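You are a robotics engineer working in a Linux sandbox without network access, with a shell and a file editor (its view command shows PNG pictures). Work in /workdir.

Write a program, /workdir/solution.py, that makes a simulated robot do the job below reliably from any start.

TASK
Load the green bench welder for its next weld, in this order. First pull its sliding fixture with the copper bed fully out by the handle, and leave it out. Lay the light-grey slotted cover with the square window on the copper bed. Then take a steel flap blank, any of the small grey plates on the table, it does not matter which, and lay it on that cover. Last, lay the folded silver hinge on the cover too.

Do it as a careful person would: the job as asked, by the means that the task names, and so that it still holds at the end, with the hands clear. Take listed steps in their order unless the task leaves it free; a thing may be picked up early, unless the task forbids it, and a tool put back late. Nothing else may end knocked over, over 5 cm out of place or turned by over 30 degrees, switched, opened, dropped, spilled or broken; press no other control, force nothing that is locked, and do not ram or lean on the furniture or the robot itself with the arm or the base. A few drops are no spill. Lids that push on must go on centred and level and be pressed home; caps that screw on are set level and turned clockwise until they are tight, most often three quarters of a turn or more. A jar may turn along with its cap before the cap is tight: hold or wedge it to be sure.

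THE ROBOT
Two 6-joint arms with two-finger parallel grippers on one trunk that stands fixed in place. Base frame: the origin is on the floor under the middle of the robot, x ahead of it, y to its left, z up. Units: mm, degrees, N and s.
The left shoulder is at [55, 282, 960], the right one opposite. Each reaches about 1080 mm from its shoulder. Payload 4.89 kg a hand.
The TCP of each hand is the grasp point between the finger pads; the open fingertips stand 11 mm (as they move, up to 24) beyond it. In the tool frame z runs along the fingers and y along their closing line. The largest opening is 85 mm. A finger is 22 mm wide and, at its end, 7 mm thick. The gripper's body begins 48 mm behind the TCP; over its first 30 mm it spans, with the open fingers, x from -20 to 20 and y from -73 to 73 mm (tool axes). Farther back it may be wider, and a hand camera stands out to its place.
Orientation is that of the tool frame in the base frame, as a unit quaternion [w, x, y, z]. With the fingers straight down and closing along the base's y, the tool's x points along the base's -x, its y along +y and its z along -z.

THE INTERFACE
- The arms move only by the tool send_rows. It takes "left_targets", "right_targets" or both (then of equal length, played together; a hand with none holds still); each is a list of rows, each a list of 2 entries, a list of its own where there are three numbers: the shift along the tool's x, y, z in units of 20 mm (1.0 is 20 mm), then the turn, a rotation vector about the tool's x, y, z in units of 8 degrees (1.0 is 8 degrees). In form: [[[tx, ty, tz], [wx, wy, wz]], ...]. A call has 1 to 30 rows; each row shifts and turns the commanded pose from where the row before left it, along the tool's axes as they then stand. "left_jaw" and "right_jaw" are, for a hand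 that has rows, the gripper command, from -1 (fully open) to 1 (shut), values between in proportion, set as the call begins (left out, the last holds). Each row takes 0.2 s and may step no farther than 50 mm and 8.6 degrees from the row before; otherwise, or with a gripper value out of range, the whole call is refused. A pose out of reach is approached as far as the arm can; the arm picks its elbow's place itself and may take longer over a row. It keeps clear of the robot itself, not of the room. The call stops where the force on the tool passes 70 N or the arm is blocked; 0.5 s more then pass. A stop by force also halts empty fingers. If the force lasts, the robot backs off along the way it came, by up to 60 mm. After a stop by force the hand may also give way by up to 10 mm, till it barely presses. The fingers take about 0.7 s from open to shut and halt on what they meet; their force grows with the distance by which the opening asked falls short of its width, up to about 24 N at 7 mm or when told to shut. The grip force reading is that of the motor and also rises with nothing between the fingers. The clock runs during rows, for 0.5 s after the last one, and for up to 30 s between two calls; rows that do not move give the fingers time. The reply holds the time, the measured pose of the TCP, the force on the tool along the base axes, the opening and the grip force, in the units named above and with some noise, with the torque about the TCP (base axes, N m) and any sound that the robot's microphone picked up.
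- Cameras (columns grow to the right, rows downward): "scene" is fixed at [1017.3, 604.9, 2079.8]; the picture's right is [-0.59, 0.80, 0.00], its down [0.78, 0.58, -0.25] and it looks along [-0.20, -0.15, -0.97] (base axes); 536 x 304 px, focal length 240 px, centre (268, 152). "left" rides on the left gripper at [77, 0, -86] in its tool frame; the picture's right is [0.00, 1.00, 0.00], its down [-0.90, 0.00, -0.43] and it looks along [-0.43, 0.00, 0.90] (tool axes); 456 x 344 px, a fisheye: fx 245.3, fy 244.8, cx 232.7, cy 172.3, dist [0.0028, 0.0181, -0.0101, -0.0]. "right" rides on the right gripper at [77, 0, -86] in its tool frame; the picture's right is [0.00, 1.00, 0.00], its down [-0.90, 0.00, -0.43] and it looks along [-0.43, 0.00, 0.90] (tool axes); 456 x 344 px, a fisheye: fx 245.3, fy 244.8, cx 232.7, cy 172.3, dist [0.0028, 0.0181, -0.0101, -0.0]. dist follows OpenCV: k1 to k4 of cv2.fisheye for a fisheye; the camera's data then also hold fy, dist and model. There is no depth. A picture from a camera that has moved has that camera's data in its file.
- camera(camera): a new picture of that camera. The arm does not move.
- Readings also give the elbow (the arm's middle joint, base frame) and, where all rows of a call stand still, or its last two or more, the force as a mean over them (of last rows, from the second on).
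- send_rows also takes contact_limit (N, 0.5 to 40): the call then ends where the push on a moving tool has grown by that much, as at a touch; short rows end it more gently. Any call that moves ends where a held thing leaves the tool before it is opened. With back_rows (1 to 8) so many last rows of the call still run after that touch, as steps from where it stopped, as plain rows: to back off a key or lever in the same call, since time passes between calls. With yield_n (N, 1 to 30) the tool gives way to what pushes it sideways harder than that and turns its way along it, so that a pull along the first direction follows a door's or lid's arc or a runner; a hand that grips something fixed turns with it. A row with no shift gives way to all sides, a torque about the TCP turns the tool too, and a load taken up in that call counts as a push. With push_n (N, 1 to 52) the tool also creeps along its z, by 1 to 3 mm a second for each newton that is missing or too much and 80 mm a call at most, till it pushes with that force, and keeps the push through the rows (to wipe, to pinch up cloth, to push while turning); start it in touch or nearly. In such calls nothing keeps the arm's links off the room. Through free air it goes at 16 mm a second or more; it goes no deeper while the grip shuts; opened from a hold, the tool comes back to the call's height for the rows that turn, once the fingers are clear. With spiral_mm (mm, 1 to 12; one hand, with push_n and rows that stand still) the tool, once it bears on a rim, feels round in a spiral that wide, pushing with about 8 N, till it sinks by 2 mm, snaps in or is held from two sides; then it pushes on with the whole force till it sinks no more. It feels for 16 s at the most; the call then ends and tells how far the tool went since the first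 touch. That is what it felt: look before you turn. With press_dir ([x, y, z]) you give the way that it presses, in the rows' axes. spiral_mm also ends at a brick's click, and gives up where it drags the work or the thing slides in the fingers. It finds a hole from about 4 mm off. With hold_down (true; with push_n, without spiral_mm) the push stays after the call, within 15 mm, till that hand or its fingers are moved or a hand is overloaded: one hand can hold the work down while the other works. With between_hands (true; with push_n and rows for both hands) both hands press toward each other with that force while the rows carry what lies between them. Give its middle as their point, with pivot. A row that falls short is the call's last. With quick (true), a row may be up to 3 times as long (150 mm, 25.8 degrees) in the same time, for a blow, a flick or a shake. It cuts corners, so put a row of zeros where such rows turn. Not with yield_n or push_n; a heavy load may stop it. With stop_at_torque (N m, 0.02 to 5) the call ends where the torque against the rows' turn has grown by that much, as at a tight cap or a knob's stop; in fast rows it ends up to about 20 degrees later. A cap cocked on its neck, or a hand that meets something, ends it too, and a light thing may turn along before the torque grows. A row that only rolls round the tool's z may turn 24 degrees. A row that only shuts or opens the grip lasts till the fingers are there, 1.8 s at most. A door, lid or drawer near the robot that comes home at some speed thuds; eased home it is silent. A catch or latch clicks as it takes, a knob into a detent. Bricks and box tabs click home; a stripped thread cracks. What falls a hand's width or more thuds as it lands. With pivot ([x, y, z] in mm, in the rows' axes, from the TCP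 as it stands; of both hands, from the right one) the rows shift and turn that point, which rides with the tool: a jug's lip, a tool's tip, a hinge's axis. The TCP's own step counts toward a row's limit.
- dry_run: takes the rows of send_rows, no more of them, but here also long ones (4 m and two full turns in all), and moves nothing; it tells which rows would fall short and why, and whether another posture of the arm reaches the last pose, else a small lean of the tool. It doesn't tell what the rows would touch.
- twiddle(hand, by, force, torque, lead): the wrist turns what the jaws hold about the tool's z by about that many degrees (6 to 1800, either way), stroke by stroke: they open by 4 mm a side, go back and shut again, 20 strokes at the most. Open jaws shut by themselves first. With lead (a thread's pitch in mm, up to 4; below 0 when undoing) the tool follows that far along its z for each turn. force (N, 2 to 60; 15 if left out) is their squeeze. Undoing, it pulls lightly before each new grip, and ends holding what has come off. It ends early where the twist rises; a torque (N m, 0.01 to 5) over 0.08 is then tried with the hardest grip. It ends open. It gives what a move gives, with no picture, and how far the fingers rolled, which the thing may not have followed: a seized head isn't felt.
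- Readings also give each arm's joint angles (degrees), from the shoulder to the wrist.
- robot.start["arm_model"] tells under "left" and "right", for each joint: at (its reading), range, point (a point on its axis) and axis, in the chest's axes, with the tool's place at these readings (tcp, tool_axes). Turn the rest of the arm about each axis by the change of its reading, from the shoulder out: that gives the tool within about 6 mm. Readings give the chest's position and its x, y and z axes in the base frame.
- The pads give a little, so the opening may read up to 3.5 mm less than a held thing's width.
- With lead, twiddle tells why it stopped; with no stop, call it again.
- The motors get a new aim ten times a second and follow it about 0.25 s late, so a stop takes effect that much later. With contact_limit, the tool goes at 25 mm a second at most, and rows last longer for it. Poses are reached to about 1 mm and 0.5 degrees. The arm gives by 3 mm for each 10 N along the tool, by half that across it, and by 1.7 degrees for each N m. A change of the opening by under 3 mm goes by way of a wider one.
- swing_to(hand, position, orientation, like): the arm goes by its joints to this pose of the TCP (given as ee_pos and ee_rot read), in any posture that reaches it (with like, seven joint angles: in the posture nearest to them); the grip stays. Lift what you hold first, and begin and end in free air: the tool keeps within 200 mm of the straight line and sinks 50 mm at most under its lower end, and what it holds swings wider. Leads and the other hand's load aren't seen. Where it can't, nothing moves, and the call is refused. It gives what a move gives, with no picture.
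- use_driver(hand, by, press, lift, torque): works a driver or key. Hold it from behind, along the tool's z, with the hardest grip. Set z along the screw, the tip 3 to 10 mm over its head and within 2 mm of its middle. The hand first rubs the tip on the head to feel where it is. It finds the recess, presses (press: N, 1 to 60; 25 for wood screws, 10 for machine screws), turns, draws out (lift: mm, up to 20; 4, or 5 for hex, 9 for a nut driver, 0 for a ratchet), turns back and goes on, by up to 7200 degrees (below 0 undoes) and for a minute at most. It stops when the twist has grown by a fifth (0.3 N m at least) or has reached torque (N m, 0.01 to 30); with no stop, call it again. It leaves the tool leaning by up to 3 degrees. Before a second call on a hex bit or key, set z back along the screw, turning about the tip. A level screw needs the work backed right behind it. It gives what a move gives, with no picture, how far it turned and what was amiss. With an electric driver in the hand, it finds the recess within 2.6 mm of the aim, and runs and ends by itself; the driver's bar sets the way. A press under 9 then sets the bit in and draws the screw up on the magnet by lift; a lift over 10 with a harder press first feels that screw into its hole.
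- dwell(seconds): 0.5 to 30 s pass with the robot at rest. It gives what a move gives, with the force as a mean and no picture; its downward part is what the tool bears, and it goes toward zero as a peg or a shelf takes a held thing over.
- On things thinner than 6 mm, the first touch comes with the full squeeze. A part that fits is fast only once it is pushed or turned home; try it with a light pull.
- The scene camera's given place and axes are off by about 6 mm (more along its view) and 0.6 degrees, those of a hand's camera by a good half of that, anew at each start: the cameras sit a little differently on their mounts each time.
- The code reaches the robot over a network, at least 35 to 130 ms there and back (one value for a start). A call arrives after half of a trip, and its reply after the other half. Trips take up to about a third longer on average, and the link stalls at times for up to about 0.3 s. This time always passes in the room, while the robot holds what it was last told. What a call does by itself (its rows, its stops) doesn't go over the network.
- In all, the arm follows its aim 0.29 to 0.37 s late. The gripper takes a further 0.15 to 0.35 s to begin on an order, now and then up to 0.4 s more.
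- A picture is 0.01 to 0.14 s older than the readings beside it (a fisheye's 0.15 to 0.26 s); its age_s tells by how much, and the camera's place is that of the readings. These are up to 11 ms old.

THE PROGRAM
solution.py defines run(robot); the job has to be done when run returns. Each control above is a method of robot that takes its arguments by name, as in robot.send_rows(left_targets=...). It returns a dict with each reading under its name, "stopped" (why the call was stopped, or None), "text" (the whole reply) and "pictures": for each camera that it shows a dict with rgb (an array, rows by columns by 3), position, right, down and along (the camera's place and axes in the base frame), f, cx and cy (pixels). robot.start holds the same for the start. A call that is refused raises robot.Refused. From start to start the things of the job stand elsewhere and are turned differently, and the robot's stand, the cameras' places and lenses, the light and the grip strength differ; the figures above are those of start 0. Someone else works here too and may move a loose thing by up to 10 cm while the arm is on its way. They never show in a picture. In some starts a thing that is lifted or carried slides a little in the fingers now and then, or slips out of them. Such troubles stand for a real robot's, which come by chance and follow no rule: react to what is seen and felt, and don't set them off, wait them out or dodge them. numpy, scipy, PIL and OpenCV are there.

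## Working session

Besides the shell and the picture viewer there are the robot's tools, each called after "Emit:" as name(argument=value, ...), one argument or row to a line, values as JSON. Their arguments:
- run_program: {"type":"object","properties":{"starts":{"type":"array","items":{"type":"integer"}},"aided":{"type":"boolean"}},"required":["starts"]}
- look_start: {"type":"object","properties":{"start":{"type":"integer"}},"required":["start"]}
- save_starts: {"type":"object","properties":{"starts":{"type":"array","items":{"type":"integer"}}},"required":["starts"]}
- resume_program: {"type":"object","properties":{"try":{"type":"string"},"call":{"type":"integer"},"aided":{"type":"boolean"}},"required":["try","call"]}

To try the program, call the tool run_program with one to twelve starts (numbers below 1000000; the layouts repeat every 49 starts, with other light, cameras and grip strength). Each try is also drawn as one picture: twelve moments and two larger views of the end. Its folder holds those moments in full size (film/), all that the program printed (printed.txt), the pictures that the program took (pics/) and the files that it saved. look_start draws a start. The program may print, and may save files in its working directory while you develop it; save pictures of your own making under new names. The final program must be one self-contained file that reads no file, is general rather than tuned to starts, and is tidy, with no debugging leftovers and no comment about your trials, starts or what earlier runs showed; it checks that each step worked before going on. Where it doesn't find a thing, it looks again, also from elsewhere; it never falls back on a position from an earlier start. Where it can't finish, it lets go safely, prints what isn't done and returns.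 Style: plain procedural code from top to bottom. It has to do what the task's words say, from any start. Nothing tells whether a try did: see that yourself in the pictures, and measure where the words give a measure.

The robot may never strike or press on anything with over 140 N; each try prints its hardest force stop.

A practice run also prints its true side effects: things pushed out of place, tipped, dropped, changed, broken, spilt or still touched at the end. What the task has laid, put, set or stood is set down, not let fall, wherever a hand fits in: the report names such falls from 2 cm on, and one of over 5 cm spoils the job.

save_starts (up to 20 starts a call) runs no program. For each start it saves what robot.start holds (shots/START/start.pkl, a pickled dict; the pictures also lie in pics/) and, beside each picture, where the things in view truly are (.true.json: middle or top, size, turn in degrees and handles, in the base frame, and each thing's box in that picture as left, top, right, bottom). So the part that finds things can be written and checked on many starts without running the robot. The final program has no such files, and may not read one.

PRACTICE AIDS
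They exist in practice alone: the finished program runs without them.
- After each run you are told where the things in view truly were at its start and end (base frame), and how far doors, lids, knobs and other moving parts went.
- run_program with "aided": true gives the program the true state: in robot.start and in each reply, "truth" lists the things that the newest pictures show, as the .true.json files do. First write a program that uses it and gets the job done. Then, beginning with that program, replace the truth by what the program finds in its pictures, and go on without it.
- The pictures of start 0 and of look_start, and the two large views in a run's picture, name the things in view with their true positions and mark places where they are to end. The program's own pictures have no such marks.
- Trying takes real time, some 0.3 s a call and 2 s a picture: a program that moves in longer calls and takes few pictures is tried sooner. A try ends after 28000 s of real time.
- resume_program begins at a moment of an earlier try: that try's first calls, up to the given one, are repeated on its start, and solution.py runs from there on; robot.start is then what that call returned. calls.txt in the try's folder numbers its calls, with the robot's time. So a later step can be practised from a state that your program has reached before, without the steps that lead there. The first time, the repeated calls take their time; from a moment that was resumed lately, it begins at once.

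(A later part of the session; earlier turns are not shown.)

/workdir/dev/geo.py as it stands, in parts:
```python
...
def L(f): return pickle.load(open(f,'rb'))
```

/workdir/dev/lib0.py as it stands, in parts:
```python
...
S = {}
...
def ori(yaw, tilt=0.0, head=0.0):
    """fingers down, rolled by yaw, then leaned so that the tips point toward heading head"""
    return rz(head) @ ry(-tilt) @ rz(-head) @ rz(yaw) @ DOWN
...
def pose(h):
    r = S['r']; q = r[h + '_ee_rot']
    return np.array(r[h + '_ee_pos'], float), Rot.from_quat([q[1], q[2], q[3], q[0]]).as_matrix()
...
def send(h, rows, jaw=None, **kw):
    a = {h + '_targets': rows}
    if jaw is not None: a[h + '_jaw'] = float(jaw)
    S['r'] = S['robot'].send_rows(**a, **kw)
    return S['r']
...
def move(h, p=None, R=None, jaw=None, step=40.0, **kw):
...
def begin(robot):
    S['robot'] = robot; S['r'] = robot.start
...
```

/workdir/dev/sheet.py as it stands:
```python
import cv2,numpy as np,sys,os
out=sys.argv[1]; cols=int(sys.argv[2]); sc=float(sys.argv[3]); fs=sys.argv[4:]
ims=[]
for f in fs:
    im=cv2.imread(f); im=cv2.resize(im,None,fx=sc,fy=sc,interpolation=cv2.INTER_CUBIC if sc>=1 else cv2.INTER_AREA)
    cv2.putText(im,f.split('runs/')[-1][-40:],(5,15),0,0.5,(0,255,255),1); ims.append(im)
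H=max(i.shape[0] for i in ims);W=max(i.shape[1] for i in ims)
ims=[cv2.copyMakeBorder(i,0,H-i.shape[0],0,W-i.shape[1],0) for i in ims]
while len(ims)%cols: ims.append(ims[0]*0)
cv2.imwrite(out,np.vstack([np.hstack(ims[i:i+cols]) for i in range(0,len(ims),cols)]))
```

Emit:
run_program(
  starts=[7],
  aided=true,
)

```text
start 7: the program ran to its end; ended at 139 s after 129 calls; force stops 0; side effects: none; picture: runs/008_start7/film.png
truly, at the start (base frame, mm): welding shuttle middle [1007.0, -40.0, 778.0], slid to 0.0 (shut 0.0, open 105.0); slotted vent cover middle [618.0, 260.0, 754.0], turned 33.0 degrees; welding nest top [1010.0, -40.0, 786.0], turned -90.0 degrees; steel flap blank middle [670.0, -220.0, 751.0], turned 0.0 degrees; butt hinge middle [620.0, -74.0, 753.0], turned 2.0 degrees; steel flap blank middle [952.0, 884.0, 755.0], turned -73.0 degrees; steel flap blank middle [1016.0, 919.0, 756.0], turned -64.0 degrees; steel flap blank middle [1115.0, 865.0, 758.0], turned -33.0 degrees; steel flap blank middle [1073.0, 757.0, 760.0], turned -71.0 degrees; steel flap blank middle [1091.0, 776.0, 761.0], turned -66.0 degrees; steel flap blank middle [1092.0, 691.0, 757.0], turned -112.0 degrees; steel flap blank middle [1096.0, 697.0, 757.0], turned -106.0 degrees; steel flap blank middle [1104.0, 714.0, 759.0], turned -107.0 degrees; steel flap blank middle [1112.0, 730.0, 759.0], turned -90.0 degrees; steel flap blank middle [1123.0, 743.0, 758.0], turned -90.0 degrees; steel flap blank middle [1130.0, 758.0, 758.0], turned -109.0 degrees
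truly, at the end (base frame, mm): welding shuttle middle [1007.0, -40.0, 778.0], slid to 0.0 (shut 0.0, open 105.0); slotted vent cover middle [618.0, 260.0, 754.0], turned 33.0 degrees; welding nest top [1010.0, -40.0, 786.0], turned -90.0 degrees; steel flap blank middle [688.0, -220.0, 751.0], turned -2.0 degrees; butt hinge middle [619.0, -74.0, 753.0], turned 2.0 degrees; steel flap blank middle [952.0, 884.0, 755.0], turned -73.0 degrees; steel flap blank middle [1016.0, 919.0, 756.0], turned -64.0 degrees; steel flap blank middle [1115.0, 865.0, 758.0], turned -33.0 degrees; steel flap blank middle [1073.0, 757.0, 760.0], turned -71.0 degrees; steel flap blank middle [1091.0, 776.0, 761.0], turned -66.0 degrees; steel flap blank middle [1092.0, 691.0, 757.0], turned -112.0 degrees; steel flap blank middle [1096.0, 697.0, 757.0], turned -106.0 degrees; steel flap blank middle [1104.0, 714.0, 759.0], turned -107.0 degrees; steel flap blank middle [1112.0, 730.0, 759.0], turned -90.0 degrees; steel flap blank middle [1123.0, 743.0, 758.0], turned -90.0 degrees; steel flap blank middle [1130.0, 758.0, 758.0], turned -109.0 degrees
truly, parts that move: welding shuttle slides from 0 (shut) to 105 (open) mm: 0 at the start, 0 to 0 on the way, 0 at the end
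.0, 769.0]
   down [ 691.6 -219.8  768.4] F [1.5, -0.2, 0.2] w 73.5 g 1.7 STOP
      true [689.0, -220.0, 751.0] -2.0 0 [750.0, 751.0]
===== steel flap blank 25 71 0
      true [689.0, -220.0, 751.0] -2.0 0 [750.0, 751.0]
   touch [ 692.7 -220.8  766.7] F [-0.4, 0.6, 1.3] w 79.1 g 0.3 STOP
   shut [ 693.2 -220.   768.8] F [-0.6, -0.3, 5.4] w 73.1 g 6.0 
   lift [ 692.9 -220.3  786.8] F [0.1, -0.9, -1.0] w 73.1 g 5.8 
      true [688.0, -220.0, 769.0] -2.0 0 [768.0, 769.0]
   carry [ 693.  -219.7  787.3] F [0.2, -0.9, -1.2] w 73.1 g 6.2 
      true [688.0, -220.0, 769.0] -2.0 0 [768.0, 770.0]
   down [ 691.9 -219.7  768.6] F [-0.2, 0.7, 1.3] w 73.1 g 6.1 STOP
      true [687.0, -220.0, 751.0] -2.0 0 [750.0, 751.0]
===== steel flap blank 25 72.5 -1
      true [687.0, -220.0, 751.0] -2.0 0 [750.0, 751.0]
   touch [ 690.5 -220.1  766.6] F [0.2, 0.7, 0.7] w 79.5 g 0.9 STOP
   up [ 690.6 -220.1  766.5] F [0.2, -0.1, 2.2] w 79.5 g 1.1 
   shut [ 690.  -220.2  769. ] F [-2.5, -0.5, 8.0] w 72.9 g 10.3 
   lift [ 691.2 -220.2  786.1] F [-0.4, 0.3, 0.3] w 72.9 g 9.6 
      true [688.0, -220.0, 768.0] -2.0 0 [767.0, 768.0]
   carry [ 690.7 -219.6  785.4] F [-0.1, 0.3, -0.4] w 72.9 g 9.1 
      true [688.0, -220.0, 767.0] -2.0 0 [767.0, 768.0]
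   down [ 691.5 -220.   768.8] F [-0.1, 0.7, 0.2] w 72.9 g 9.1 STOP
      true [688.0, -220.0, 751.0] -2.0 0 [750.0, 751.0]
===== butt hinge 0 72 0
      true [620.0, -74.0, 753.0] 2.0 0 [750.0, 755.0]
   touch [619.7 -74.  762.2] F [-0.5, 0.2, 1.0] w 82.2 g 0.4 STOP
   shut [619.8 -73.7 764.9] F [-1.4, -1.9, 6.7] w 74.8 g 11.5 
   lift [619.7 -73.7 782.6] F [0.6, 0.1, -0.3] w 74.8 g 11.7 
      true [620.0, -74.0, 770.0] 2.0 0 [767.0, 773.0]
   carry [619.5 -73.8 782.5] F [-0.7, -0.9, -0.4] w 74.8 g 12.0 
      true [619.0, -74.0, 770.0] 2.0 0 [767.0, 773.0]
   down [619.5 -73.8 765.1] F [0.1, 0.3, 1.2] w 74.8 g 11.6 STOP
      true [619.0, -74.0, 753.0] 2.0 0 [750.0, 755.0]
===== butt hinge 30 72 0
      true [619.0, -74.0, 753.0] 2.0 0 [750.0, 755.0]
   touch [621.6 -73.5 765.8] F [0.6, 0.2, 1.7] w 82.2 g 0.2 STOP
   shut [620.9 -73.6 768.4] F [-1.8, 0.3, 5.9] w 74.8 g 11.5 
   lift [621.3 -73.9 785.9] F [-0.8, -1.1, 0.1] w 74.8 g 11.2 
      true [619.0, -74.0, 770.0] 2.0 0 [767.0, 773.0]
   carry [621.9 -73.9 787. ] F [-0.1, -0.6, -1.2] w 74.8 g 11.1 
      true [620.0, -74.0, 771.0] 2.0 0 [769.0, 774.0]
   down [620.8 -73.4 768.4] F [-0.7, -0.1, -0.7] w 74.8 g 11.4 STOP
      true [619.0, -74.0, 753.0] 2.0 0 [750.0, 755.0]
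```

```bash
cd /workdir; R=runs/008_start7; head -32 $R/printed.txt; python3 dev/sheet.py dev/a.png 4 1 $R/my_t[0-6]b.png $R/my_t0a.png
```

```text
===== steel flap blank 0 72.5 0
      true [670.0, -220.0, 751.0] 0.0 0 [750.0, 751.0]
   touch [ 670.  -219.2  762.9] F [0.4, 0.5, 0.1] w 79.3 g 0.1 STOP
   shut [ 670.2 -219.4  765.1] F [-0.9, -0.3, 5.3] w 73.4 g 1.8 
   lift [ 670.  -219.6  782.8] F [0.1, -0.9, -0.2] w 73.0 g 0.1 
      true [670.0, -219.0, 751.0] 0.0 0 [750.0, 751.0]
   carry [ 669.8 -219.9  782.5] F [1.0, -0.5, -0.2] w 73.0 g 0.1 
      true [670.0, -219.0, 751.0] 0.0 0 [750.0, 751.0]
   down [ 670.1 -219.3  765.8] F [0.5, -0.7, 1.2] w 73.0 g 0.3 STOP
      true [670.0, -219.0, 751.0] 0.0 0 [750.0, 751.0]
===== steel flap blank 0 71 0
      true [670.0, -219.0, 751.0] 0.0 0 [750.0, 751.0]
   touch [ 670.6 -219.3  763.4] F [-0.4, 0.4, 0.5] w 79.0 g 0.4 STOP
   shut [ 670.7 -219.3  766.6] F [-0.7, -0.7, 11.8] w 70.5 g 3.7 
   lift [ 670.6 -219.2  766.3] F [-2.0, 0.3, 7.6] w 71.9 g 2.5 STOP
      true [670.0, -219.0, 751.0] 0.0 0 [750.0, 751.0]
   carry [ 670.9 -219.   767. ] F [1.5, -0.3, 2.4] w 70.9 g 0.4 
      true [688.0, -220.0, 751.0] -2.0 0 [750.0, 751.0]
   down [ 670.7 -219.   767. ] F [-1.0, -0.2, 1.8] w 70.9 g 0.0 STOP
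      true [688.0, -220.0, 751.0] -2.0 0 [750.0, 751.0]
===== steel flap blank 25 72.5 0
      true [688.0, -220.0, 751.0] -2.0 0 [750.0, 751.0]
   touch [ 690.9 -220.4  766.7] F [-0.4, 0.2, 1.0] w 79.2 g 0.0 STOP
   shut [ 690.8 -220.5  768.3] F [-2.2, -0.1, 4.6] w 73.5 g 2.2 
   lift [ 691.1 -220.4  786. ] F [-0.2, 0.5, 0.2] w 73.5 g 2.5 
      true [688.0, -220.0, 768.0] -2.0 0 [768.0, 769.0]
   carry [ 691.5 -219.7  786.4] F [-0.7, 0.1, -1.7] w 73.5 g 1.6 
      true [688.0, -220.0, 769.0] -2.0 0 [768.0, 769.0]
   down [ 691.6 -219.8  768.4] F [1.5, -0.2, 0.2] w 73.5 g 1.7 STOP
      true [689.0, -220.0, 751.0] -2.0 0 [750.0, 751.0]
===== steel flap blank 25 71 0
      true [689.0, -220.0, 751.0] -2.0 0 [750.0, 751.0]
```

View /workdir/dev/a.png

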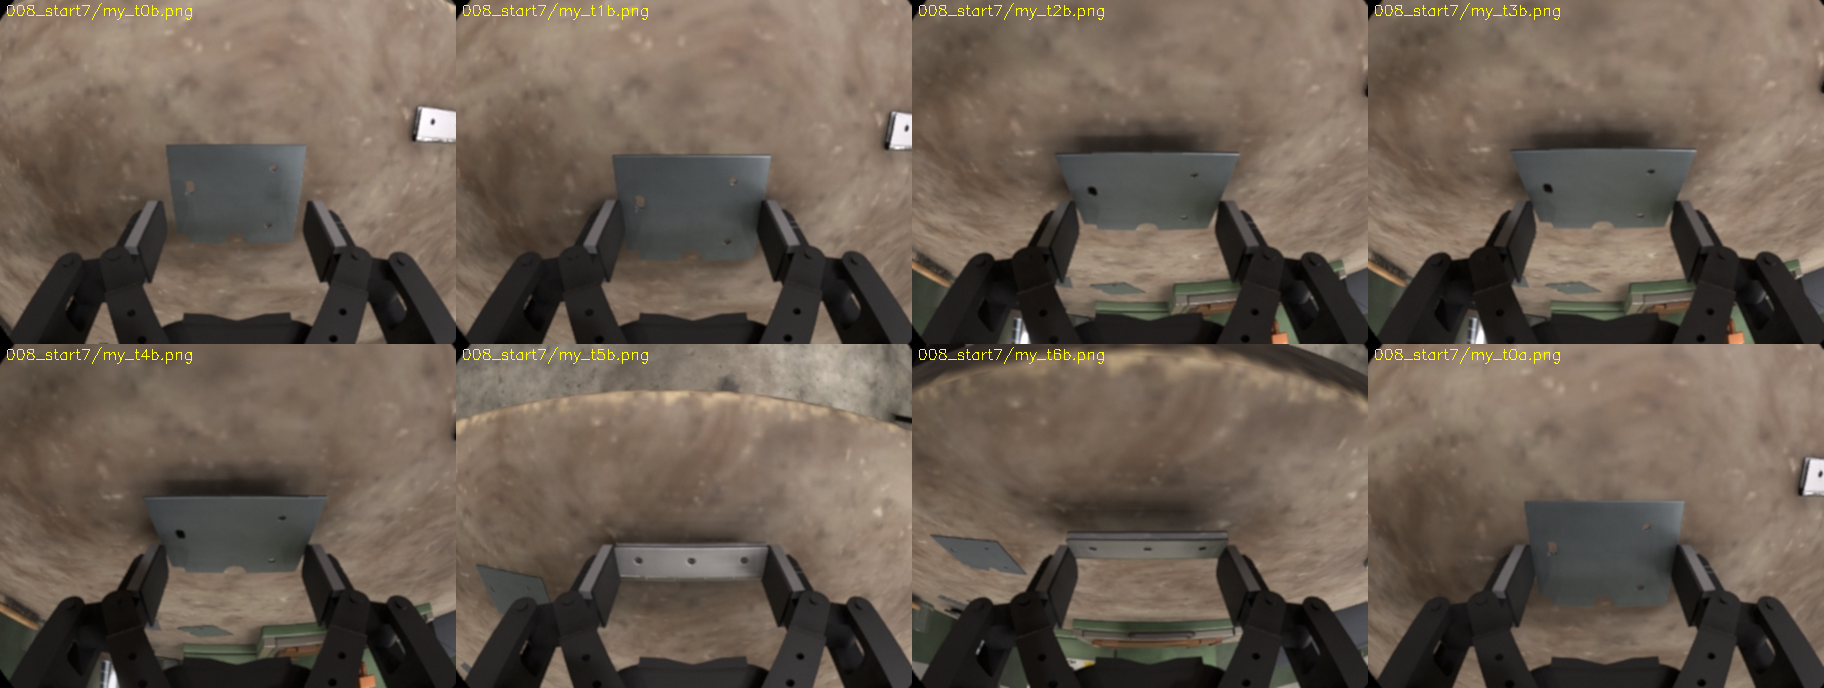

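```bash
cd /workdir; cat > dev/e6.py <<'E'
rep=lambda h,tag='': None
D=[]
def shot(h,name):
    send(h,[[[0,0,0],[0,0,0]]])
    p=S['robot'].camera(camera=h)['pictures'][h]
    D.append(dict(name=name,hand=h,pic=p,pose=pose(h),w=S['r'][h+'_grip_width'],q=S['r'][h+'_joint angles'],stop=S['r']['stopped']))
def view(h,name,c,R,d=115,x=36):
    move(h,np.array(c,float)-R@[x,0,d],R); shot(h,name)
def run(robot):
    begin(robot)
    T={}
    def note(r):
        for t in r['truth']:
            if t['name']=='steel flap blank' and t['centre'][1]>500: continue
            T[t['name']]=t
    note(robot.start)
    move('left',[700,450,1010],ori(0)); shot('left','s0')
    move('right',[700,-250,1010],ori(0)); shot('right','s1')
    move('left',[700,200,1010],ori(0)); shot('left','s2')
    move('left',[560,520,1010],ori(0))
    move('right',[760,0,1010],ori(0)); shot('right','s3')
    note(robot.camera(camera='scene'))
    H=np.array(T['welding shuttle']['handles'][0])
    h='right'; C=[H[0]-230,H[1]-50,750]
    view(h,'k0',C,ori(0)); view(h,'k1',C,ori(-80,0)); view(h,'k2',C,ori(-80,22,0)); view(h,'k3',C,ori(10,22,0)); view(h,'k4',C,ori(100,22,90));view(h,'k5',C,ori(100,0))
    N=H+[100,0,9]
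    view(h,'n0',N,ori(90,30,10),140); view(h,'n1',N,ori(0,22,10),140)
    view(h,'flap',T['steel flap blank']['centre'],ori(0),90)
    if 'butt hinge' in T: view(h,'hinge',T['butt hinge']['centre'],ori(20,10,20),90)
    move(h,[560,-450,950],ori(0))
    view('left','cover',T['slotted vent cover']['centre'],ori(0),150)
    pickle.dump(dict(D=D,T=T),open('data.pkl','wb'))
E
cat dev/lib0.py dev/e6.py > solution.py
```

```text
(no output)
```

Emit:
run_program(
  starts=[0,3,5,6,9,11,13,15,16,17,26,27],
  aided=true,
)

```text
start 0: the program ran to its end; ended at 52 s after 48 calls; force stops 0; side effects: none; picture: runs/009_start0/film.png
truly, at the start (base frame, mm): welding shuttle middle [1057.0, 10.0, 778.0], slid to 0.0 (shut 0.0, open 105.0); slotted vent cover middle [730.0, 466.0, 754.0], turned 108.0 degrees; welding nest top [1060.0, 10.0, 786.0], turned -90.0 degrees; steel flap blank middle [720.0, -170.0, 751.0], turned 0.0 degrees; butt hinge middle [666.0, -55.0, 753.0], turned 137.0 degrees; steel flap blank middle [1002.0, 934.0, 755.0], turned -73.0 degrees; steel flap blank middle [1035.0, 953.0, 755.0], turned -57.0 degrees; steel flap blank middle [1066.0, 969.0, 756.0], turned -64.0 degrees; steel flap blank middle [1165.0, 915.0, 758.0], turned -33.0 degrees; steel flap blank middle [1123.0, 807.0, 760.0], turned -71.0 degrees; steel flap blank middle [1142.0, 826.0, 761.0], turned -66.0 degrees; steel flap blank middle [1142.0, 741.0, 757.0], turned -112.0 degrees; steel flap blank middle [1146.0, 747.0, 757.0], turned -106.0 degrees; steel flap blank middle [1154.0, 764.0, 759.0], turned -107.0 degrees; steel flap blank middle [1162.0, 780.0, 759.0], turned -90.0 degrees; steel flap blank middle [1173.0, 793.0, 758.0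], turned -90.0 degrees
truly, at the end (base frame, mm): welding shuttle middle [1057.0, 10.0, 778.0], slid to 0.0 (shut 0.0, open 105.0); slotted vent cover middle [730.0, 466.0, 754.0], turned 108.0 degrees; welding nest top [1060.0, 10.0, 786.0], turned -90.0 degrees; steel flap blank middle [720.0, -170.0, 751.0], turned 0.0 degrees; butt hinge middle [666.0, -55.0, 753.0], turned 137.0 degrees; steel flap blank middle [1002.0, 934.0, 755.0], turned -73.0 degrees; steel flap blank middle [1035.0, 953.0, 755.0], turned -57.0 degrees; steel flap blank middle [1066.0, 969.0, 756.0], turned -64.0 degrees; steel flap blank middle [1165.0, 915.0, 758.0], turned -33.0 degrees; steel flap blank middle [1123.0, 807.0, 760.0], turned -71.0 degrees; steel flap blank middle [1142.0, 826.0, 761.0], turned -66.0 degrees; steel flap blank middle [1146.0, 747.0, 757.0], turned -106.0 degrees; steel flap blank middle [1154.0, 764.0, 759.0], turned -107.0 degrees; steel flap blank middle [1162.0, 780.0, 759.0], turned -90.0 degrees; steel flap blank middle [1173.0, 793.0, 758.0], turned -90.0 degrees; steel flap blank middle [1180.0, 808.0, 758.0], turned -109.0 degrees
truly, parts that move: welding shuttle slides from 0 (shut) to 105 (open) mm: 0 at the start, 0 to 0 on the way, 0 at the end

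start 3: the program ran to its end; ended at 54 s after 48 calls; force stops 0; side effects: none; picture: runs/009_start3/film.png
truly, at the start (base frame, mm): welding shuttle middle [1107.0, -40.0, 778.0], slid to 0.0 (shut 0.0, open 105.0); slotted vent cover middle [796.0, 135.0, 754.0], turned 84.0 degrees; welding nest top [1110.0, -40.0, 786.0], turned -90.0 degrees; steel flap blank middle [770.0, -220.0, 751.0], turned 0.0 degrees; butt hinge middle [681.0, -102.0, 753.0], turned 161.0 degrees; steel flap blank middle [1052.0, 884.0, 755.0], turned -73.0 degrees; steel flap blank middle [1116.0, 919.0, 756.0], turned -64.0 degrees; steel flap blank middle [1215.0, 865.0, 758.0], turned -33.0 degrees; steel flap blank middle [1173.0, 757.0, 760.0], turned -71.0 degrees; steel flap blank middle [1191.0, 776.0, 761.0], turned -66.0 degrees; steel flap blank middle [1192.0, 691.0, 757.0], turned -112.0 degrees; steel flap blank middle [1196.0, 697.0, 757.0], turned -106.0 degrees; steel flap blank middle [1204.0, 714.0, 759.0], turned -107.0 degrees; steel flap blank middle [1212.0, 729.0, 759.0], turned -90.0 degrees; steel flap blank middle [1223.0, 743.0, 758.0], turned -90.0 degrees; steel flap blank middle [1230.0, 758.0, 758.0], turned -109.0 degrees
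truly, at the end (base frame, mm): welding shuttle middle [1107.0, -40.0, 778.0], slid to 0.0 (shut 0.0, open 105.0); slotted vent cover middle [796.0, 135.0, 754.0], turned 84.0 degrees; welding nest top [1110.0, -40.0, 786.0], turned -90.0 degrees; steel flap blank middle [770.0, -220.0, 751.0], turned 0.0 degrees; butt hinge middle [681.0, -102.0, 753.0], turned 161.0 degrees; steel flap blank middle [1052.0, 884.0, 755.0], turned -73.0 degrees; steel flap blank middle [1085.0, 903.0, 755.0], turned -57.0 degrees; steel flap blank middle [1093.0, 911.0, 756.0], turned -62.0 degrees; steel flap blank middle [1116.0, 919.0, 756.0], turned -64.0 degrees; steel flap blank middle [1115.0, 791.0, 750.0], turned -39.0 degrees; steel flap blank middle [1215.0, 865.0, 758.0], turned -33.0 degrees; steel flap blank middle [1088.0, 728.0, 756.0], turned -65.0 degrees; steel flap blank middle [1110.0, 732.0, 757.0], turned -73.0 degrees; steel flap blank middle [1128.0, 739.0, 758.0], turned -80.0 degrees; steel flap blank middle [1173.0, 757.0, 760.0], turned -71.0 degrees; steel flap blank middle [1191.0, 776.0, 761.0], turned -66.0 degrees
truly, parts that move: welding shuttle slides from 0 (shut) to 105 (open) mm: 0 at the start, 0 to 0 on the way, 0 at the end

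start 5: the program ran to its end; ended at 57 s after 48 calls; force stops 0; side effects: none; picture: runs/009_start5/film.png
truly, at the start (base frame, mm): welding shuttle middle [1057.0, 10.0, 778.0], slid to 0.0 (shut 0.0, open 105.0); slotted vent cover middle [811.0, 500.0, 754.0], turned 136.0 degrees; welding nest top [1060.0, 10.0, 786.0], turned -90.0 degrees; steel flap blank middle [720.0, -170.0, 751.0], turned 0.0 degrees; butt hinge middle [813.0, 141.0, 753.0], turned 14.0 degrees; steel flap blank middle [1002.0, 934.0, 755.0], turned -73.0 degrees; steel flap blank middle [1034.0, 953.0, 755.0], turned -57.0 degrees; steel flap blank middle [1066.0, 970.0, 756.0], turned -64.0 degrees; steel flap blank middle [1165.0, 915.0, 758.0], turned -33.0 degrees; steel flap blank middle [1123.0, 808.0, 760.0], turned -71.0 degrees; steel flap blank middle [1141.0, 826.0, 761.0], turned -66.0 degrees; steel flap blank middle [1141.0, 742.0, 757.0], turned -112.0 degrees; steel flap blank middle [1146.0, 747.0, 757.0], turned -106.0 degrees; steel flap blank middle [1154.0, 764.0, 759.0], turned -107.0 degrees; steel flap blank middle [1162.0, 780.0, 759.0], turned -90.0 degrees; steel flap blank middle [1173.0, 794.0, 758.0], turned -90.0 degrees
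truly, at the end (base frame, mm): welding shuttle middle [1057.0, 10.0, 778.0], slid to 0.0 (shut 0.0, open 105.0); slotted vent cover middle [811.0, 500.0, 754.0], turned 136.0 degrees; welding nest top [1060.0, 10.0, 786.0], turned -90.0 degrees; steel flap blank middle [720.0, -170.0, 751.0], turned 0.0 degrees; butt hinge middle [813.0, 141.0, 753.0], turned 14.0 degrees; steel flap blank middle [1002.0, 934.0, 755.0], turned -73.0 degrees; steel flap blank middle [1034.0, 953.0, 755.0], turned -57.0 degrees; steel flap blank middle [1043.0, 961.0, 756.0], turned -62.0 degrees; steel flap blank middle [1066.0, 970.0, 756.0], turned -64.0 degrees; steel flap blank middle [1148.0, 911.0, 758.0], turned -19.0 degrees; steel flap blank middle [1165.0, 915.0, 758.0], turned -33.0 degrees; steel flap blank middle [1037.0, 778.0, 756.0], turned -65.0 degrees; steel flap blank middle [1050.0, 778.0, 756.0], turned -82.0 degrees; steel flap blank middle [1060.0, 782.0, 757.0], turned -73.0 degrees; steel flap blank middle [1123.0, 808.0, 760.0], turned -71.0 degrees; steel flap blank middle [1141.0, 826.0, 761.0], turned -66.0 degrees
truly, parts that move: welding shuttle slides from 0 (shut) to 105 (open) mm: 0 at the start, 0 to 0 on the way, 0 at the end

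start 6: the program ran to its end; ended at 63 s after 48 calls; force stops 0; side effects: none; picture: runs/009_start6/film.png
truly, at the start (base frame, mm): welding shuttle middle [1007.0, -90.0, 778.0], slid to 0.0 (shut 0.0, open 105.0); slotted vent cover middle [609.0, 239.0, 754.0], turned -23.0 degrees; welding nest top [1010.0, -90.0, 786.0], turned -90.0 degrees; steel flap blank middle [670.0, -270.0, 751.0], turned 0.0 degrees; butt hinge middle [616.0, -161.0, 753.0], turned 59.0 degrees; steel flap blank middle [952.0, 834.0, 755.0], turned -73.0 degrees; steel flap blank middle [985.0, 853.0, 755.0], turned -57.0 degrees; steel flap blank middle [1016.0, 869.0, 756.0], turned -64.0 degrees; steel flap blank middle [1115.0, 815.0, 758.0], turned -33.0 degrees; steel flap blank middle [1073.0, 707.0, 760.0], turned -71.0 degrees; steel flap blank middle [1091.0, 726.0, 761.0], turned -66.0 degrees; steel flap blank middle [1092.0, 641.0, 757.0], turned -112.0 degrees; steel flap blank middle [1096.0, 647.0, 757.0], turned -106.0 degrees; steel flap blank middle [1104.0, 664.0, 759.0], turned -107.0 degrees; steel flap blank middle [1112.0, 680.0, 759.0], turned -90.0 degrees; steel flap blank middle [1123.0, 693.0, 758.0], turned -90.0 degrees
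truly, at the end (base frame, mm): welding shuttle middle [1007.0, -90.0, 778.0], slid to 0.0 (shut 0.0, open 105.0); slotted vent cover middle [609.0, 239.0, 754.0], turned -23.0 degrees; welding nest top [1010.0, -90.0, 786.0], turned -90.0 degrees; steel flap blank middle [670.0, -270.0, 751.0], turned 0.0 degrees; butt hinge middle [616.0, -161.0, 753.0], turned 59.0 degrees; steel flap blank middle [952.0, 834.0, 755.0], turned -73.0 degrees; steel flap blank middle [985.0, 853.0, 755.0], turned -57.0 degrees; steel flap blank middle [993.0, 861.0, 756.0], turned -62.0 degrees; steel flap blank middle [1016.0, 869.0, 756.0], turned -64.0 degrees; steel flap blank middle [1015.0, 741.0, 750.0], turned -39.0 degrees; steel flap blank middle [1115.0, 815.0, 758.0], turned -33.0 degrees; steel flap blank middle [988.0, 678.0, 756.0], turned -65.0 degrees; steel flap blank middle [1010.0, 682.0, 757.0], turned -73.0 degrees; steel flap blank middle [1073.0, 707.0, 760.0], turned -71.0 degrees; steel flap blank middle [1091.0, 726.0, 761.0], turned -66.0 degrees; steel flap blank middle [1092.0, 641.0, 757.0], turned -112.0 degrees
truly, parts that move: welding shuttle slides from 0 (shut) to 105 (open) mm: 0 at the start, 0 to 0 on the way, 0 at the end

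start 9: the program ran to its end; ended at 51 s after 48 calls; force stops 0; side effects: none; picture: runs/009_start9/film.png
truly, at the start (base frame, mm): welding shuttle middle [1057.0, -40.0, 778.0], slid to 0.0 (shut 0.0, open 105.0); slotted vent cover middle [647.0, 403.0, 754.0], turned 166.0 degrees; welding nest top [1060.0, -40.0, 786.0], turned -90.0 degrees; steel flap blank middle [720.0, -220.0, 751.0], turned 0.0 degrees; butt hinge middle [784.0, -92.0, 753.0], turned 149.0 degrees; steel flap blank middle [1002.0, 884.0, 755.0], turned -73.0 degrees; steel flap blank middle [1066.0, 919.0, 756.0], turned -64.0 degrees; steel flap blank middle [1165.0, 865.0, 758.0], turned -33.0 degrees; steel flap blank middle [1141.0, 776.0, 761.0], turned -66.0 degrees; steel flap blank middle [1142.0, 691.0, 757.0], turned -112.0 degrees; steel flap blank middle [1146.0, 697.0, 757.0], turned -106.0 degrees; steel flap blank middle [1154.0, 714.0, 759.0], turned -107.0 degrees; steel flap blank middle [1162.0, 730.0, 759.0], turned -90.0 degrees; steel flap blank middle [1173.0, 743.0, 758.0], turned -90.0 degrees; steel flap blank middle [1180.0, 758.0, 758.0], turned -109.0 degrees; steel flap blank middle [1180.0, 772.0, 759.0], turned -109.0 degrees
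truly, at the end (base frame, mm): welding shuttle middle [1057.0, -40.0, 778.0], slid to 0.0 (shut 0.0, open 105.0); slotted vent cover middle [647.0, 403.0, 754.0], turned 166.0 degrees; welding nest top [1060.0, -40.0, 786.0], turned -90.0 degrees; steel flap blank middle [720.0, -220.0, 751.0], turned 0.0 degrees; butt hinge middle [784.0, -92.0, 753.0], turned 149.0 degrees; steel flap blank middle [1165.0, 865.0, 758.0], turned -33.0 degrees; steel flap blank middle [1141.0, 776.0, 761.0], turned -66.0 degrees; steel flap blank middle [1146.0, 697.0, 757.0], turned -106.0 degrees; steel flap blank middle [1154.0, 714.0, 759.0], turned -107.0 degrees; steel flap blank middle [1162.0, 730.0, 759.0], turned -90.0 degrees; steel flap blank middle [1173.0, 743.0, 758.0], turned -90.0 degrees; steel flap blank middle [1180.0, 758.0, 758.0], turned -109.0 degrees; steel flap blank middle [1180.0, 772.0, 759.0], turned -109.0 degrees; steel flap blank middle [1191.0, 785.0, 759.0], turned -115.0 degrees; steel flap blank middle [1196.0, 791.0, 759.0], turned -112.0 degrees; steel flap blank middle [1065.0, 717.0, 765.0], turned -43.0 degrees
truly, parts that move: welding shuttle slides from 0 (shut) to 105 (open) mm: 0 at the start, 0 to 0 on the way, 0 at the end

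start 11: the program ran to its end; ended at 54 s after 48 calls; force stops 0; side effects: none; picture: runs/009_start11/film.png
truly, at the start (base frame, mm): welding shuttle middle [1107.0, -40.0, 778.0], slid to 0.0 (shut 0.0, open 105.0); slotted vent cover middle [808.0, 182.0, 754.0], turned -159.0 degrees; welding nest top [1110.0, -40.0, 786.0], turned -90.0 degrees; steel flap blank middle [770.0, -220.0, 751.0], turned 0.0 degrees; butt hinge middle [843.0, -6.0, 753.0], turned 158.0 degrees; steel flap blank middle [1052.0, 884.0, 755.0], turned -73.0 degrees; steel flap blank middle [1116.0, 919.0, 756.0], turned -64.0 degrees; steel flap blank middle [1215.0, 865.0, 758.0], turned -33.0 degrees; steel flap blank middle [1173.0, 757.0, 760.0], turned -71.0 degrees; steel flap blank middle [1191.0, 776.0, 761.0], turned -66.0 degrees; steel flap blank middle [1192.0, 691.0, 757.0], turned -112.0 degrees; steel flap blank middle [1196.0, 697.0, 757.0], turned -106.0 degrees; steel flap blank middle [1204.0, 714.0, 759.0], turned -107.0 degrees; steel flap blank middle [1212.0, 729.0, 759.0], turned -90.0 degrees; steel flap blank middle [1223.0, 743.0, 758.0], turned -90.0 degrees; steel flap blank middle [1230.0, 758.0, 758.0], turned -109.0 degrees
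truly, at the end (base frame, mm): welding shuttle middle [1107.0, -40.0, 778.0], slid to 0.0 (shut 0.0, open 105.0); slotted vent cover middle [808.0, 182.0, 754.0], turned -159.0 degrees; welding nest top [1110.0, -40.0, 786.0], turned -90.0 degrees; steel flap blank middle [770.0, -220.0, 751.0], turned 0.0 degrees; butt hinge middle [843.0, -6.0, 753.0], turned 158.0 degrees; steel flap blank middle [1052.0, 884.0, 755.0], turned -73.0 degrees; steel flap blank middle [1085.0, 903.0, 755.0], turned -57.0 degrees; steel flap blank middle [1093.0, 911.0, 756.0], turned -62.0 degrees; steel flap blank middle [1116.0, 919.0, 756.0], turned -64.0 degrees; steel flap blank middle [1115.0, 791.0, 750.0], turned -39.0 degrees; steel flap blank middle [1215.0, 865.0, 758.0], turned -33.0 degrees; steel flap blank middle [1088.0, 728.0, 756.0], turned -65.0 degrees; steel flap blank middle [1110.0, 732.0, 757.0], turned -73.0 degrees; steel flap blank middle [1173.0, 757.0, 760.0], turned -71.0 degrees; steel flap blank middle [1191.0, 776.0, 761.0], turned -66.0 degrees; steel flap blank middle [1192.0, 691.0, 757.0], turned -112.0 degrees
truly, parts that move: welding shuttle slides from 0 (shut) to 105 (open) mm: 0 at the start, 0 to 0 on the way, 0 at the end

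start 13: the program ran to its end; ended at 51 s after 48 calls; force stops 0; side effects: none; picture: runs/009_start13/film.png
truly, at the start (base frame, mm): welding shuttle middle [1057.0, -40.0, 778.0], slid to 0.0 (shut 0.0, open 105.0); slotted vent cover middle [778.0, 457.0, 754.0], turned -70.0 degrees; welding nest top [1060.0, -40.0, 786.0], turned -90.0 degrees; steel flap blank middle [720.0, -220.0, 751.0], turned 0.0 degrees; butt hinge middle [793.0, -185.0, 753.0], turned -22.0 degrees; steel flap blank middle [1002.0, 884.0, 755.0], turned -73.0 degrees; steel flap blank middle [1035.0, 903.0, 755.0], turned -57.0 degrees; steel flap blank middle [1066.0, 919.0, 756.0], turned -64.0 degrees; steel flap blank middle [1165.0, 865.0, 758.0], turned -33.0 degrees; steel flap blank middle [1123.0, 757.0, 760.0], turned -71.0 degrees; steel flap blank middle [1141.0, 776.0, 761.0], turned -66.0 degrees; steel flap blank middle [1142.0, 691.0, 757.0], turned -112.0 degrees; steel flap blank middle [1146.0, 697.0, 757.0], turned -106.0 degrees; steel flap blank middle [1154.0, 714.0, 759.0], turned -107.0 degrees; steel flap blank middle [1162.0, 730.0, 759.0], turned -90.0 degrees; steel flap blank middle [1173.0, 743.0, 758.0], turned -90.0 degrees
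truly, at the end (base frame, mm): welding shuttle middle [1057.0, -40.0, 778.0], slid to 0.0 (shut 0.0, open 105.0); slotted vent cover middle [778.0, 457.0, 754.0], turned -70.0 degrees; welding nest top [1060.0, -40.0, 786.0], turned -90.0 degrees; steel flap blank middle [720.0, -220.0, 751.0], turned 0.0 degrees; butt hinge middle [793.0, -185.0, 753.0], turned -22.0 degrees; steel flap blank middle [1002.0, 884.0, 755.0], turned -73.0 degrees; steel flap blank middle [1035.0, 903.0, 755.0], turned -57.0 degrees; steel flap blank middle [1066.0, 919.0, 756.0], turned -64.0 degrees; steel flap blank middle [1165.0, 865.0, 758.0], turned -33.0 degrees; steel flap blank middle [1038.0, 728.0, 756.0], turned -65.0 degrees; steel flap blank middle [1050.0, 728.0, 756.0], turned -82.0 degrees; steel flap blank middle [1060.0, 732.0, 757.0], turned -73.0 degrees; steel flap blank middle [1123.0, 757.0, 760.0], turned -71.0 degrees; steel flap blank middle [1141.0, 776.0, 761.0], turned -66.0 degrees; steel flap blank middle [1146.0, 697.0, 757.0], turned -106.0 degrees; steel flap blank middle [1154.0, 714.0, 759.0], turned -107.0 degrees
truly, parts that move: welding shuttle slides from 0 (shut) to 105 (open) mm: 0 at the start, 0 to 0 on the way, 0 at the end

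start 15: the program ran to its end; ended at 54 s after 48 calls; force stops 0; side effects: none; picture: runs/009_start15/film.png
truly, at the start (base frame, mm): welding shuttle middle [1057.0, -40.0, 778.0], slid to 0.0 (shut 0.0, open 105.0); slotted vent cover middle [822.0, 97.0, 754.0], turned -11.0 degrees; welding nest top [1060.0, -40.0, 786.0], turned -90.0 degrees; steel flap blank middle [720.0, -220.0, 751.0], turned 0.0 degrees; butt hinge middle [725.0, -105.0, 753.0], turned 127.0 degrees; steel flap blank middle [1002.0, 884.0, 755.0], turned -73.0 degrees; steel flap blank middle [1066.0, 920.0, 756.0], turned -64.0 degrees; steel flap blank middle [1165.0, 865.0, 758.0], turned -33.0 degrees; steel flap blank middle [1123.0, 758.0, 760.0], turned -71.0 degrees; steel flap blank middle [1141.0, 776.0, 761.0], turned -66.0 degrees; steel flap blank middle [1141.0, 692.0, 757.0], turned -112.0 degrees; steel flap blank middle [1146.0, 697.0, 757.0], turned -106.0 degrees; steel flap blank middle [1154.0, 714.0, 759.0], turned -107.0 degrees; steel flap blank middle [1162.0, 730.0, 759.0], turned -90.0 degrees; steel flap blank middle [1173.0, 744.0, 758.0], turned -90.0 degrees; steel flap blank middle [1180.0, 758.0, 758.0], turned -109.0 degrees
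truly, at the end (base frame, mm): welding shuttle middle [1057.0, -40.0, 778.0], slid to 0.0 (shut 0.0, open 105.0); slotted vent cover middle [822.0, 97.0, 754.0], turned -11.0 degrees; welding nest top [1060.0, -40.0, 786.0], turned -90.0 degrees; steel flap blank middle [720.0, -220.0, 751.0], turned 0.0 degrees; butt hinge middle [725.0, -105.0, 753.0], turned 127.0 degrees; steel flap blank middle [1165.0, 865.0, 758.0], turned -33.0 degrees; steel flap blank middle [1037.0, 728.0, 756.0], turned -65.0 degrees; steel flap blank middle [1050.0, 728.0, 756.0], turned -82.0 degrees; steel flap blank middle [1060.0, 732.0, 757.0], turned -73.0 degrees; steel flap blank middle [1078.0, 739.0, 758.0], turned -80.0 degrees; steel flap blank middle [1123.0, 758.0, 760.0], turned -71.0 degrees; steel flap blank middle [1141.0, 776.0, 761.0], turned -66.0 degrees; steel flap blank middle [1141.0, 692.0, 757.0], turned -112.0 degrees; steel flap blank middle [1146.0, 697.0, 757.0], turned -106.0 degrees; steel flap blank middle [1154.0, 714.0, 759.0], turned -107.0 degrees; steel flap blank middle [1162.0, 730.0, 759.0], turned -90.0 degrees
truly, parts that move: welding shuttle slides from 0 (shut) to 105 (open) mm: 0 at the start, 0 to 0 on the way, 0 at the end

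start 16: the program ran to its end; ended at 62 s after 48 calls; force stops 0; side effects: none; picture: runs/009_start16/film.png
truly, at the start (base frame, mm): welding shuttle middle [1007.0, -90.0, 778.0], slid to 0.0 (shut 0.0, open 105.0); slotted vent cover middle [677.0, 264.0, 754.0], turned 175.0 degrees; welding nest top [1010.0, -90.0, 786.0], turned -90.0 degrees; steel flap blank middle [670.0, -270.0, 751.0], turned 0.0 degrees; butt hinge middle [786.0, 156.0, 753.0], turned 98.0 degrees; steel flap blank middle [1115.0, 815.0, 758.0], turned -33.0 degrees; steel flap blank middle [1073.0, 707.0, 760.0], turned -71.0 degrees; steel flap blank middle [1091.0, 726.0, 761.0], turned -66.0 degrees; steel flap blank middle [1092.0, 641.0, 757.0], turned -112.0 degrees; steel flap blank middle [1096.0, 647.0, 757.0], turned -106.0 degrees; steel flap blank middle [1104.0, 664.0, 759.0], turned -107.0 degrees; steel flap blank middle [1112.0, 680.0, 759.0], turned -90.0 degrees; steel flap blank middle [1123.0, 693.0, 758.0], turned -90.0 degrees; steel flap blank middle [1130.0, 708.0, 758.0], turned -109.0 degrees; steel flap blank middle [1130.0, 722.0, 759.0], turned -109.0 degrees; steel flap blank middle [1141.0, 735.0, 759.0], turned -115.0 degrees
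truly, at the end (base frame, mm): welding shuttle middle [1007.0, -90.0, 778.0], slid to 0.0 (shut 0.0, open 105.0); slotted vent cover middle [677.0, 264.0, 754.0], turned 175.0 degrees; welding nest top [1010.0, -90.0, 786.0], turned -90.0 degrees; steel flap blank middle [670.0, -270.0, 751.0], turned 0.0 degrees; butt hinge middle [786.0, 156.0, 753.0], turned 98.0 degrees; steel flap blank middle [952.0, 834.0, 755.0], turned -73.0 degrees; steel flap blank middle [985.0, 853.0, 755.0], turned -57.0 degrees; steel flap blank middle [993.0, 861.0, 756.0], turned -62.0 degrees; steel flap blank middle [1016.0, 869.0, 756.0], turned -64.0 degrees; steel flap blank middle [1015.0, 741.0, 750.0], turned -39.0 degrees; steel flap blank middle [1115.0, 815.0, 758.0], turned -33.0 degrees; steel flap blank middle [988.0, 678.0, 756.0], turned -65.0 degrees; steel flap blank middle [1010.0, 682.0, 757.0], turned -73.0 degrees; steel flap blank middle [1073.0, 707.0, 760.0], turned -71.0 degrees; steel flap blank middle [1091.0, 726.0, 761.0], turned -66.0 degrees; steel flap blank middle [1096.0, 647.0, 757.0], turned -106.0 degrees
truly, parts that move: welding shuttle slides from 0 (shut) to 105 (open) mm: 0 at the start, 0 to 0 on the way, 0 at the end

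start 17: the program ran to its end; ended at 57 s after 48 calls; force stops 0; side effects: none; picture: runs/009_start17/film.png
truly, at the start (base frame, mm): welding shuttle middle [1057.0, -40.0, 778.0], slid to 0.0 (shut 0.0, open 105.0); slotted vent cover middle [826.0, 189.0, 754.0], turned -96.0 degrees; welding nest top [1060.0, -40.0, 786.0], turned -90.0 degrees; steel flap blank middle [720.0, -220.0, 751.0], turned 0.0 degrees; butt hinge middle [799.0, 47.0, 753.0], turned 72.0 degrees; steel flap blank middle [1165.0, 865.0, 758.0], turned -33.0 degrees; steel flap blank middle [1123.0, 757.0, 760.0], turned -71.0 degrees; steel flap blank middle [1141.0, 776.0, 761.0], turned -66.0 degrees; steel flap blank middle [1142.0, 691.0, 757.0], turned -112.0 degrees; steel flap blank middle [1146.0, 697.0, 757.0], turned -106.0 degrees; steel flap blank middle [1154.0, 714.0, 759.0], turned -107.0 degrees; steel flap blank middle [1162.0, 730.0, 759.0], turned -90.0 degrees; steel flap blank middle [1173.0, 743.0, 758.0], turned -90.0 degrees; steel flap blank middle [1180.0, 758.0, 758.0], turned -109.0 degrees; steel flap blank middle [1180.0, 772.0, 759.0], turned -109.0 degrees; steel flap blank middle [1191.0, 785.0, 759.0], turned -115.0 degrees
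truly, at the end (base frame, mm): welding shuttle middle [1057.0, -40.0, 778.0], slid to 0.0 (shut 0.0, open 105.0); slotted vent cover middle [826.0, 189.0, 754.0], turned -96.0 degrees; welding nest top [1060.0, -40.0, 786.0], turned -90.0 degrees; steel flap blank middle [720.0, -220.0, 751.0], turned 0.0 degrees; butt hinge middle [799.0, 47.0, 753.0], turned 72.0 degrees; steel flap blank middle [1002.0, 884.0, 755.0], turned -73.0 degrees; steel flap blank middle [1035.0, 903.0, 755.0], turned -57.0 degrees; steel flap blank middle [1042.0, 911.0, 755.0], turned -67.0 degrees; steel flap blank middle [1043.0, 911.0, 756.0], turned -62.0 degrees; steel flap blank middle [1052.0, 919.0, 756.0], turned -83.0 degrees; steel flap blank middle [1066.0, 919.0, 756.0], turned -64.0 degrees; steel flap blank middle [1065.0, 791.0, 750.0], turned -39.0 degrees; steel flap blank middle [1148.0, 861.0, 758.0], turned -19.0 degrees; steel flap blank middle [1165.0, 865.0, 758.0], turned -33.0 degrees; steel flap blank middle [1038.0, 728.0, 756.0], turned -65.0 degrees; steel flap blank middle [1050.0, 728.0, 756.0], turned -82.0 degrees
truly, parts that move: welding shuttle slides from 0 (shut) to 105 (open) mm: 0 at the start, 0 to 0 on the way, 0 at the end

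start 26: the program ran to its end; ended at 55 s after 48 calls; force stops 0; side effects: none; picture: runs/009_start26/film.png
truly, at the start (base frame, mm): welding shuttle middle [1007.0, -40.0, 778.0], slid to 0.0 (shut 0.0, open 105.0); slotted vent cover middle [738.0, 269.0, 754.0], turned 37.0 degrees; welding nest top [1010.0, -40.0, 786.0], turned -90.0 degrees; steel flap blank middle [670.0, -220.0, 751.0], turned 0.0 degrees; butt hinge middle [777.0, -55.0, 753.0], turned 69.0 degrees; steel flap blank middle [952.0, 884.0, 755.0], turned -73.0 degrees; steel flap blank middle [1016.0, 919.0, 756.0], turned -64.0 degrees; steel flap blank middle [1115.0, 865.0, 758.0], turned -33.0 degrees; steel flap blank middle [1091.0, 776.0, 761.0], turned -66.0 degrees; steel flap blank middle [1092.0, 691.0, 757.0], turned -112.0 degrees; steel flap blank middle [1096.0, 697.0, 757.0], turned -106.0 degrees; steel flap blank middle [1104.0, 714.0, 759.0], turned -107.0 degrees; steel flap blank middle [1112.0, 730.0, 759.0], turned -90.0 degrees; steel flap blank middle [1123.0, 743.0, 758.0], turned -90.0 degrees; steel flap blank middle [1130.0, 772.0, 759.0], turned -109.0 degrees; steel flap blank middle [1146.0, 791.0, 759.0], turned -112.0 degrees
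truly, at the end (base frame, mm): welding shuttle middle [1007.0, -40.0, 778.0], slid to 0.0 (shut 0.0, open 105.0); slotted vent cover middle [738.0, 269.0, 754.0], turned 37.0 degrees; welding nest top [1010.0, -40.0, 786.0], turned -90.0 degrees; steel flap blank middle [670.0, -220.0, 751.0], turned 0.0 degrees; butt hinge middle [777.0, -55.0, 753.0], turned 69.0 degrees; steel flap blank middle [952.0, 884.0, 755.0], turned -73.0 degrees; steel flap blank middle [985.0, 903.0, 755.0], turned -57.0 degrees; steel flap blank middle [993.0, 911.0, 756.0], turned -62.0 degrees; steel flap blank middle [1016.0, 919.0, 756.0], turned -64.0 degrees; steel flap blank middle [1015.0, 791.0, 750.0], turned -39.0 degrees; steel flap blank middle [1098.0, 861.0, 758.0], turned -19.0 degrees; steel flap blank middle [1115.0, 865.0, 758.0], turned -33.0 degrees; steel flap blank middle [988.0, 728.0, 756.0], turned -65.0 degrees; steel flap blank middle [1010.0, 732.0, 757.0], turned -73.0 degrees; steel flap blank middle [1073.0, 757.0, 760.0], turned -71.0 degrees; steel flap blank middle [1091.0, 776.0, 761.0], turned -66.0 degrees
truly, parts that move: welding shuttle slides from 0 (shut) to 105 (open) mm: 0 at the start, 0 to 0 on the way, 0 at the end

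start 27: the program ran to its end; ended at 54 s after 48 calls; force stops 0; side effects: none; picture: runs/009_start27/film.png
truly, at the start (base frame, mm): welding shuttle middle [1007.0, -40.0, 778.0], slid to 0.0 (shut 0.0, open 105.0); slotted vent cover middle [593.0, 406.0, 754.0], turned -179.0 degrees; welding nest top [1010.0, -40.0, 786.0], turned -90.0 degrees; steel flap blank middle [670.0, -220.0, 751.0], turned 0.0 degrees; butt hinge middle [581.0, -101.0, 753.0], turned 97.0 degrees; steel flap blank middle [952.0, 884.0, 755.0], turned -73.0 degrees; steel flap blank middle [985.0, 903.0, 755.0], turned -57.0 degrees; steel flap blank middle [1016.0, 919.0, 756.0], turned -64.0 degrees; steel flap blank middle [1115.0, 865.0, 758.0], turned -33.0 degrees; steel flap blank middle [1010.0, 732.0, 757.0], turned -73.0 degrees; steel flap blank middle [1073.0, 757.0, 760.0], turned -71.0 degrees; steel flap blank middle [1091.0, 776.0, 761.0], turned -66.0 degrees; steel flap blank middle [1092.0, 691.0, 757.0], turned -112.0 degrees; steel flap blank middle [1096.0, 697.0, 757.0], turned -106.0 degrees; steel flap blank middle [1104.0, 714.0, 759.0], turned -107.0 degrees; steel flap blank middle [1112.0, 730.0, 759.0], turned -90.0 degrees
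truly, at the end (base frame, mm): welding shuttle middle [1007.0, -40.0, 778.0], slid to 0.0 (shut 0.0, open 105.0); slotted vent cover middle [593.0, 406.0, 754.0], turned -179.0 degrees; welding nest top [1010.0, -40.0, 786.0], turned -90.0 degrees; steel flap blank middle [670.0, -220.0, 751.0], turned 0.0 degrees; butt hinge middle [581.0, -101.0, 753.0], turned 97.0 degrees; steel flap blank middle [1115.0, 865.0, 758.0], turned -33.0 degrees; steel flap blank middle [1091.0, 776.0, 761.0], turned -66.0 degrees; steel flap blank middle [1096.0, 697.0, 757.0], turned -106.0 degrees; steel flap blank middle [1104.0, 714.0, 759.0], turned -107.0 degrees; steel flap blank middle [1112.0, 730.0, 759.0], turned -90.0 degrees; steel flap blank middle [1123.0, 743.0, 758.0], turned -90.0 degrees; steel flap blank middle [1130.0, 758.0, 758.0], turned -109.0 degrees; steel flap blank middle [1130.0, 772.0, 759.0], turned -109.0 degrees; steel flap blank middle [1146.0, 791.0, 759.0], turned -112.0 degrees; steel flap blank middle [955.0, 694.0, 758.0], turned -44.0 degrees; steel flap blank middle [1015.0, 717.0, 765.0], turned -43.0 degrees
truly, parts that move: welding shuttle slides from 0 (shut) to 105 (open) mm: 0 at the start, 0 to 0 on the way, 0 at the end
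```

```bash
cd /workdir; cat > dev/t3.py <<'E'
import sys; sys.path.insert(0,'dev')
from geo import *
rows=[]
for s in (3,11,16):
    d=L(f'runs/009_start{s}/data.pkl'); D={a['name']:a for a in d['D']}
    rows.append(np.hstack([D[n]['pic']['rgb'][...,::-1] for n in ('s0','s3','k2','n0')]))
cv2.imwrite('dev/a.png',np.vstack(rows))
for s in (0,3,5,6,9,11,13,15,16,17,26,27):
    d=L(f'runs/009_start{s}/data.pkl')
    print(s,[(a['name'],a['stop'][:80]) for a in d['D'] if a['stop']],[ (a['name'],a['q'][6]) for a in d['D'] if abs(a['q'][6])>150], d['D'][0]['pic']['f'],d['D'][0]['pic']['cx'],d['D'][1]['pic']['dist'])
E
python3 dev/t3.py
```

```text
0 [] [] 245.3 232.7 [ 0.0028  0.0181 -0.0101 -0.    ]
3 [] [] 245.3 232.7 [ 0.0028  0.0181 -0.0101 -0.    ]
5 [] [] 245.3 232.7 [ 0.0028  0.0181 -0.0101 -0.    ]
6 [] [] 245.3 232.7 [ 0.0028  0.0181 -0.0101 -0.    ]
9 [] [] 245.3 232.7 [ 0.0028  0.0181 -0.0101 -0.    ]
11 [] [] 245.3 232.7 [ 0.0028  0.0181 -0.0101 -0.    ]
13 [] [] 245.3 232.7 [ 0.0028  0.0181 -0.0101 -0.    ]
15 [] [] 245.3 232.7 [ 0.0028  0.0181 -0.0101 -0.    ]
16 [] [] 245.3 232.7 [ 0.0028  0.0181 -0.0101 -0.    ]
17 [] [] 245.3 232.7 [ 0.0028  0.0181 -0.0101 -0.    ]
26 [] [] 245.3 232.7 [ 0.0028  0.0181 -0.0101 -0.    ]
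27 [] [] 245.3 232.7 [ 0.0028  0.0181 -0.0101 -0.    ]
```

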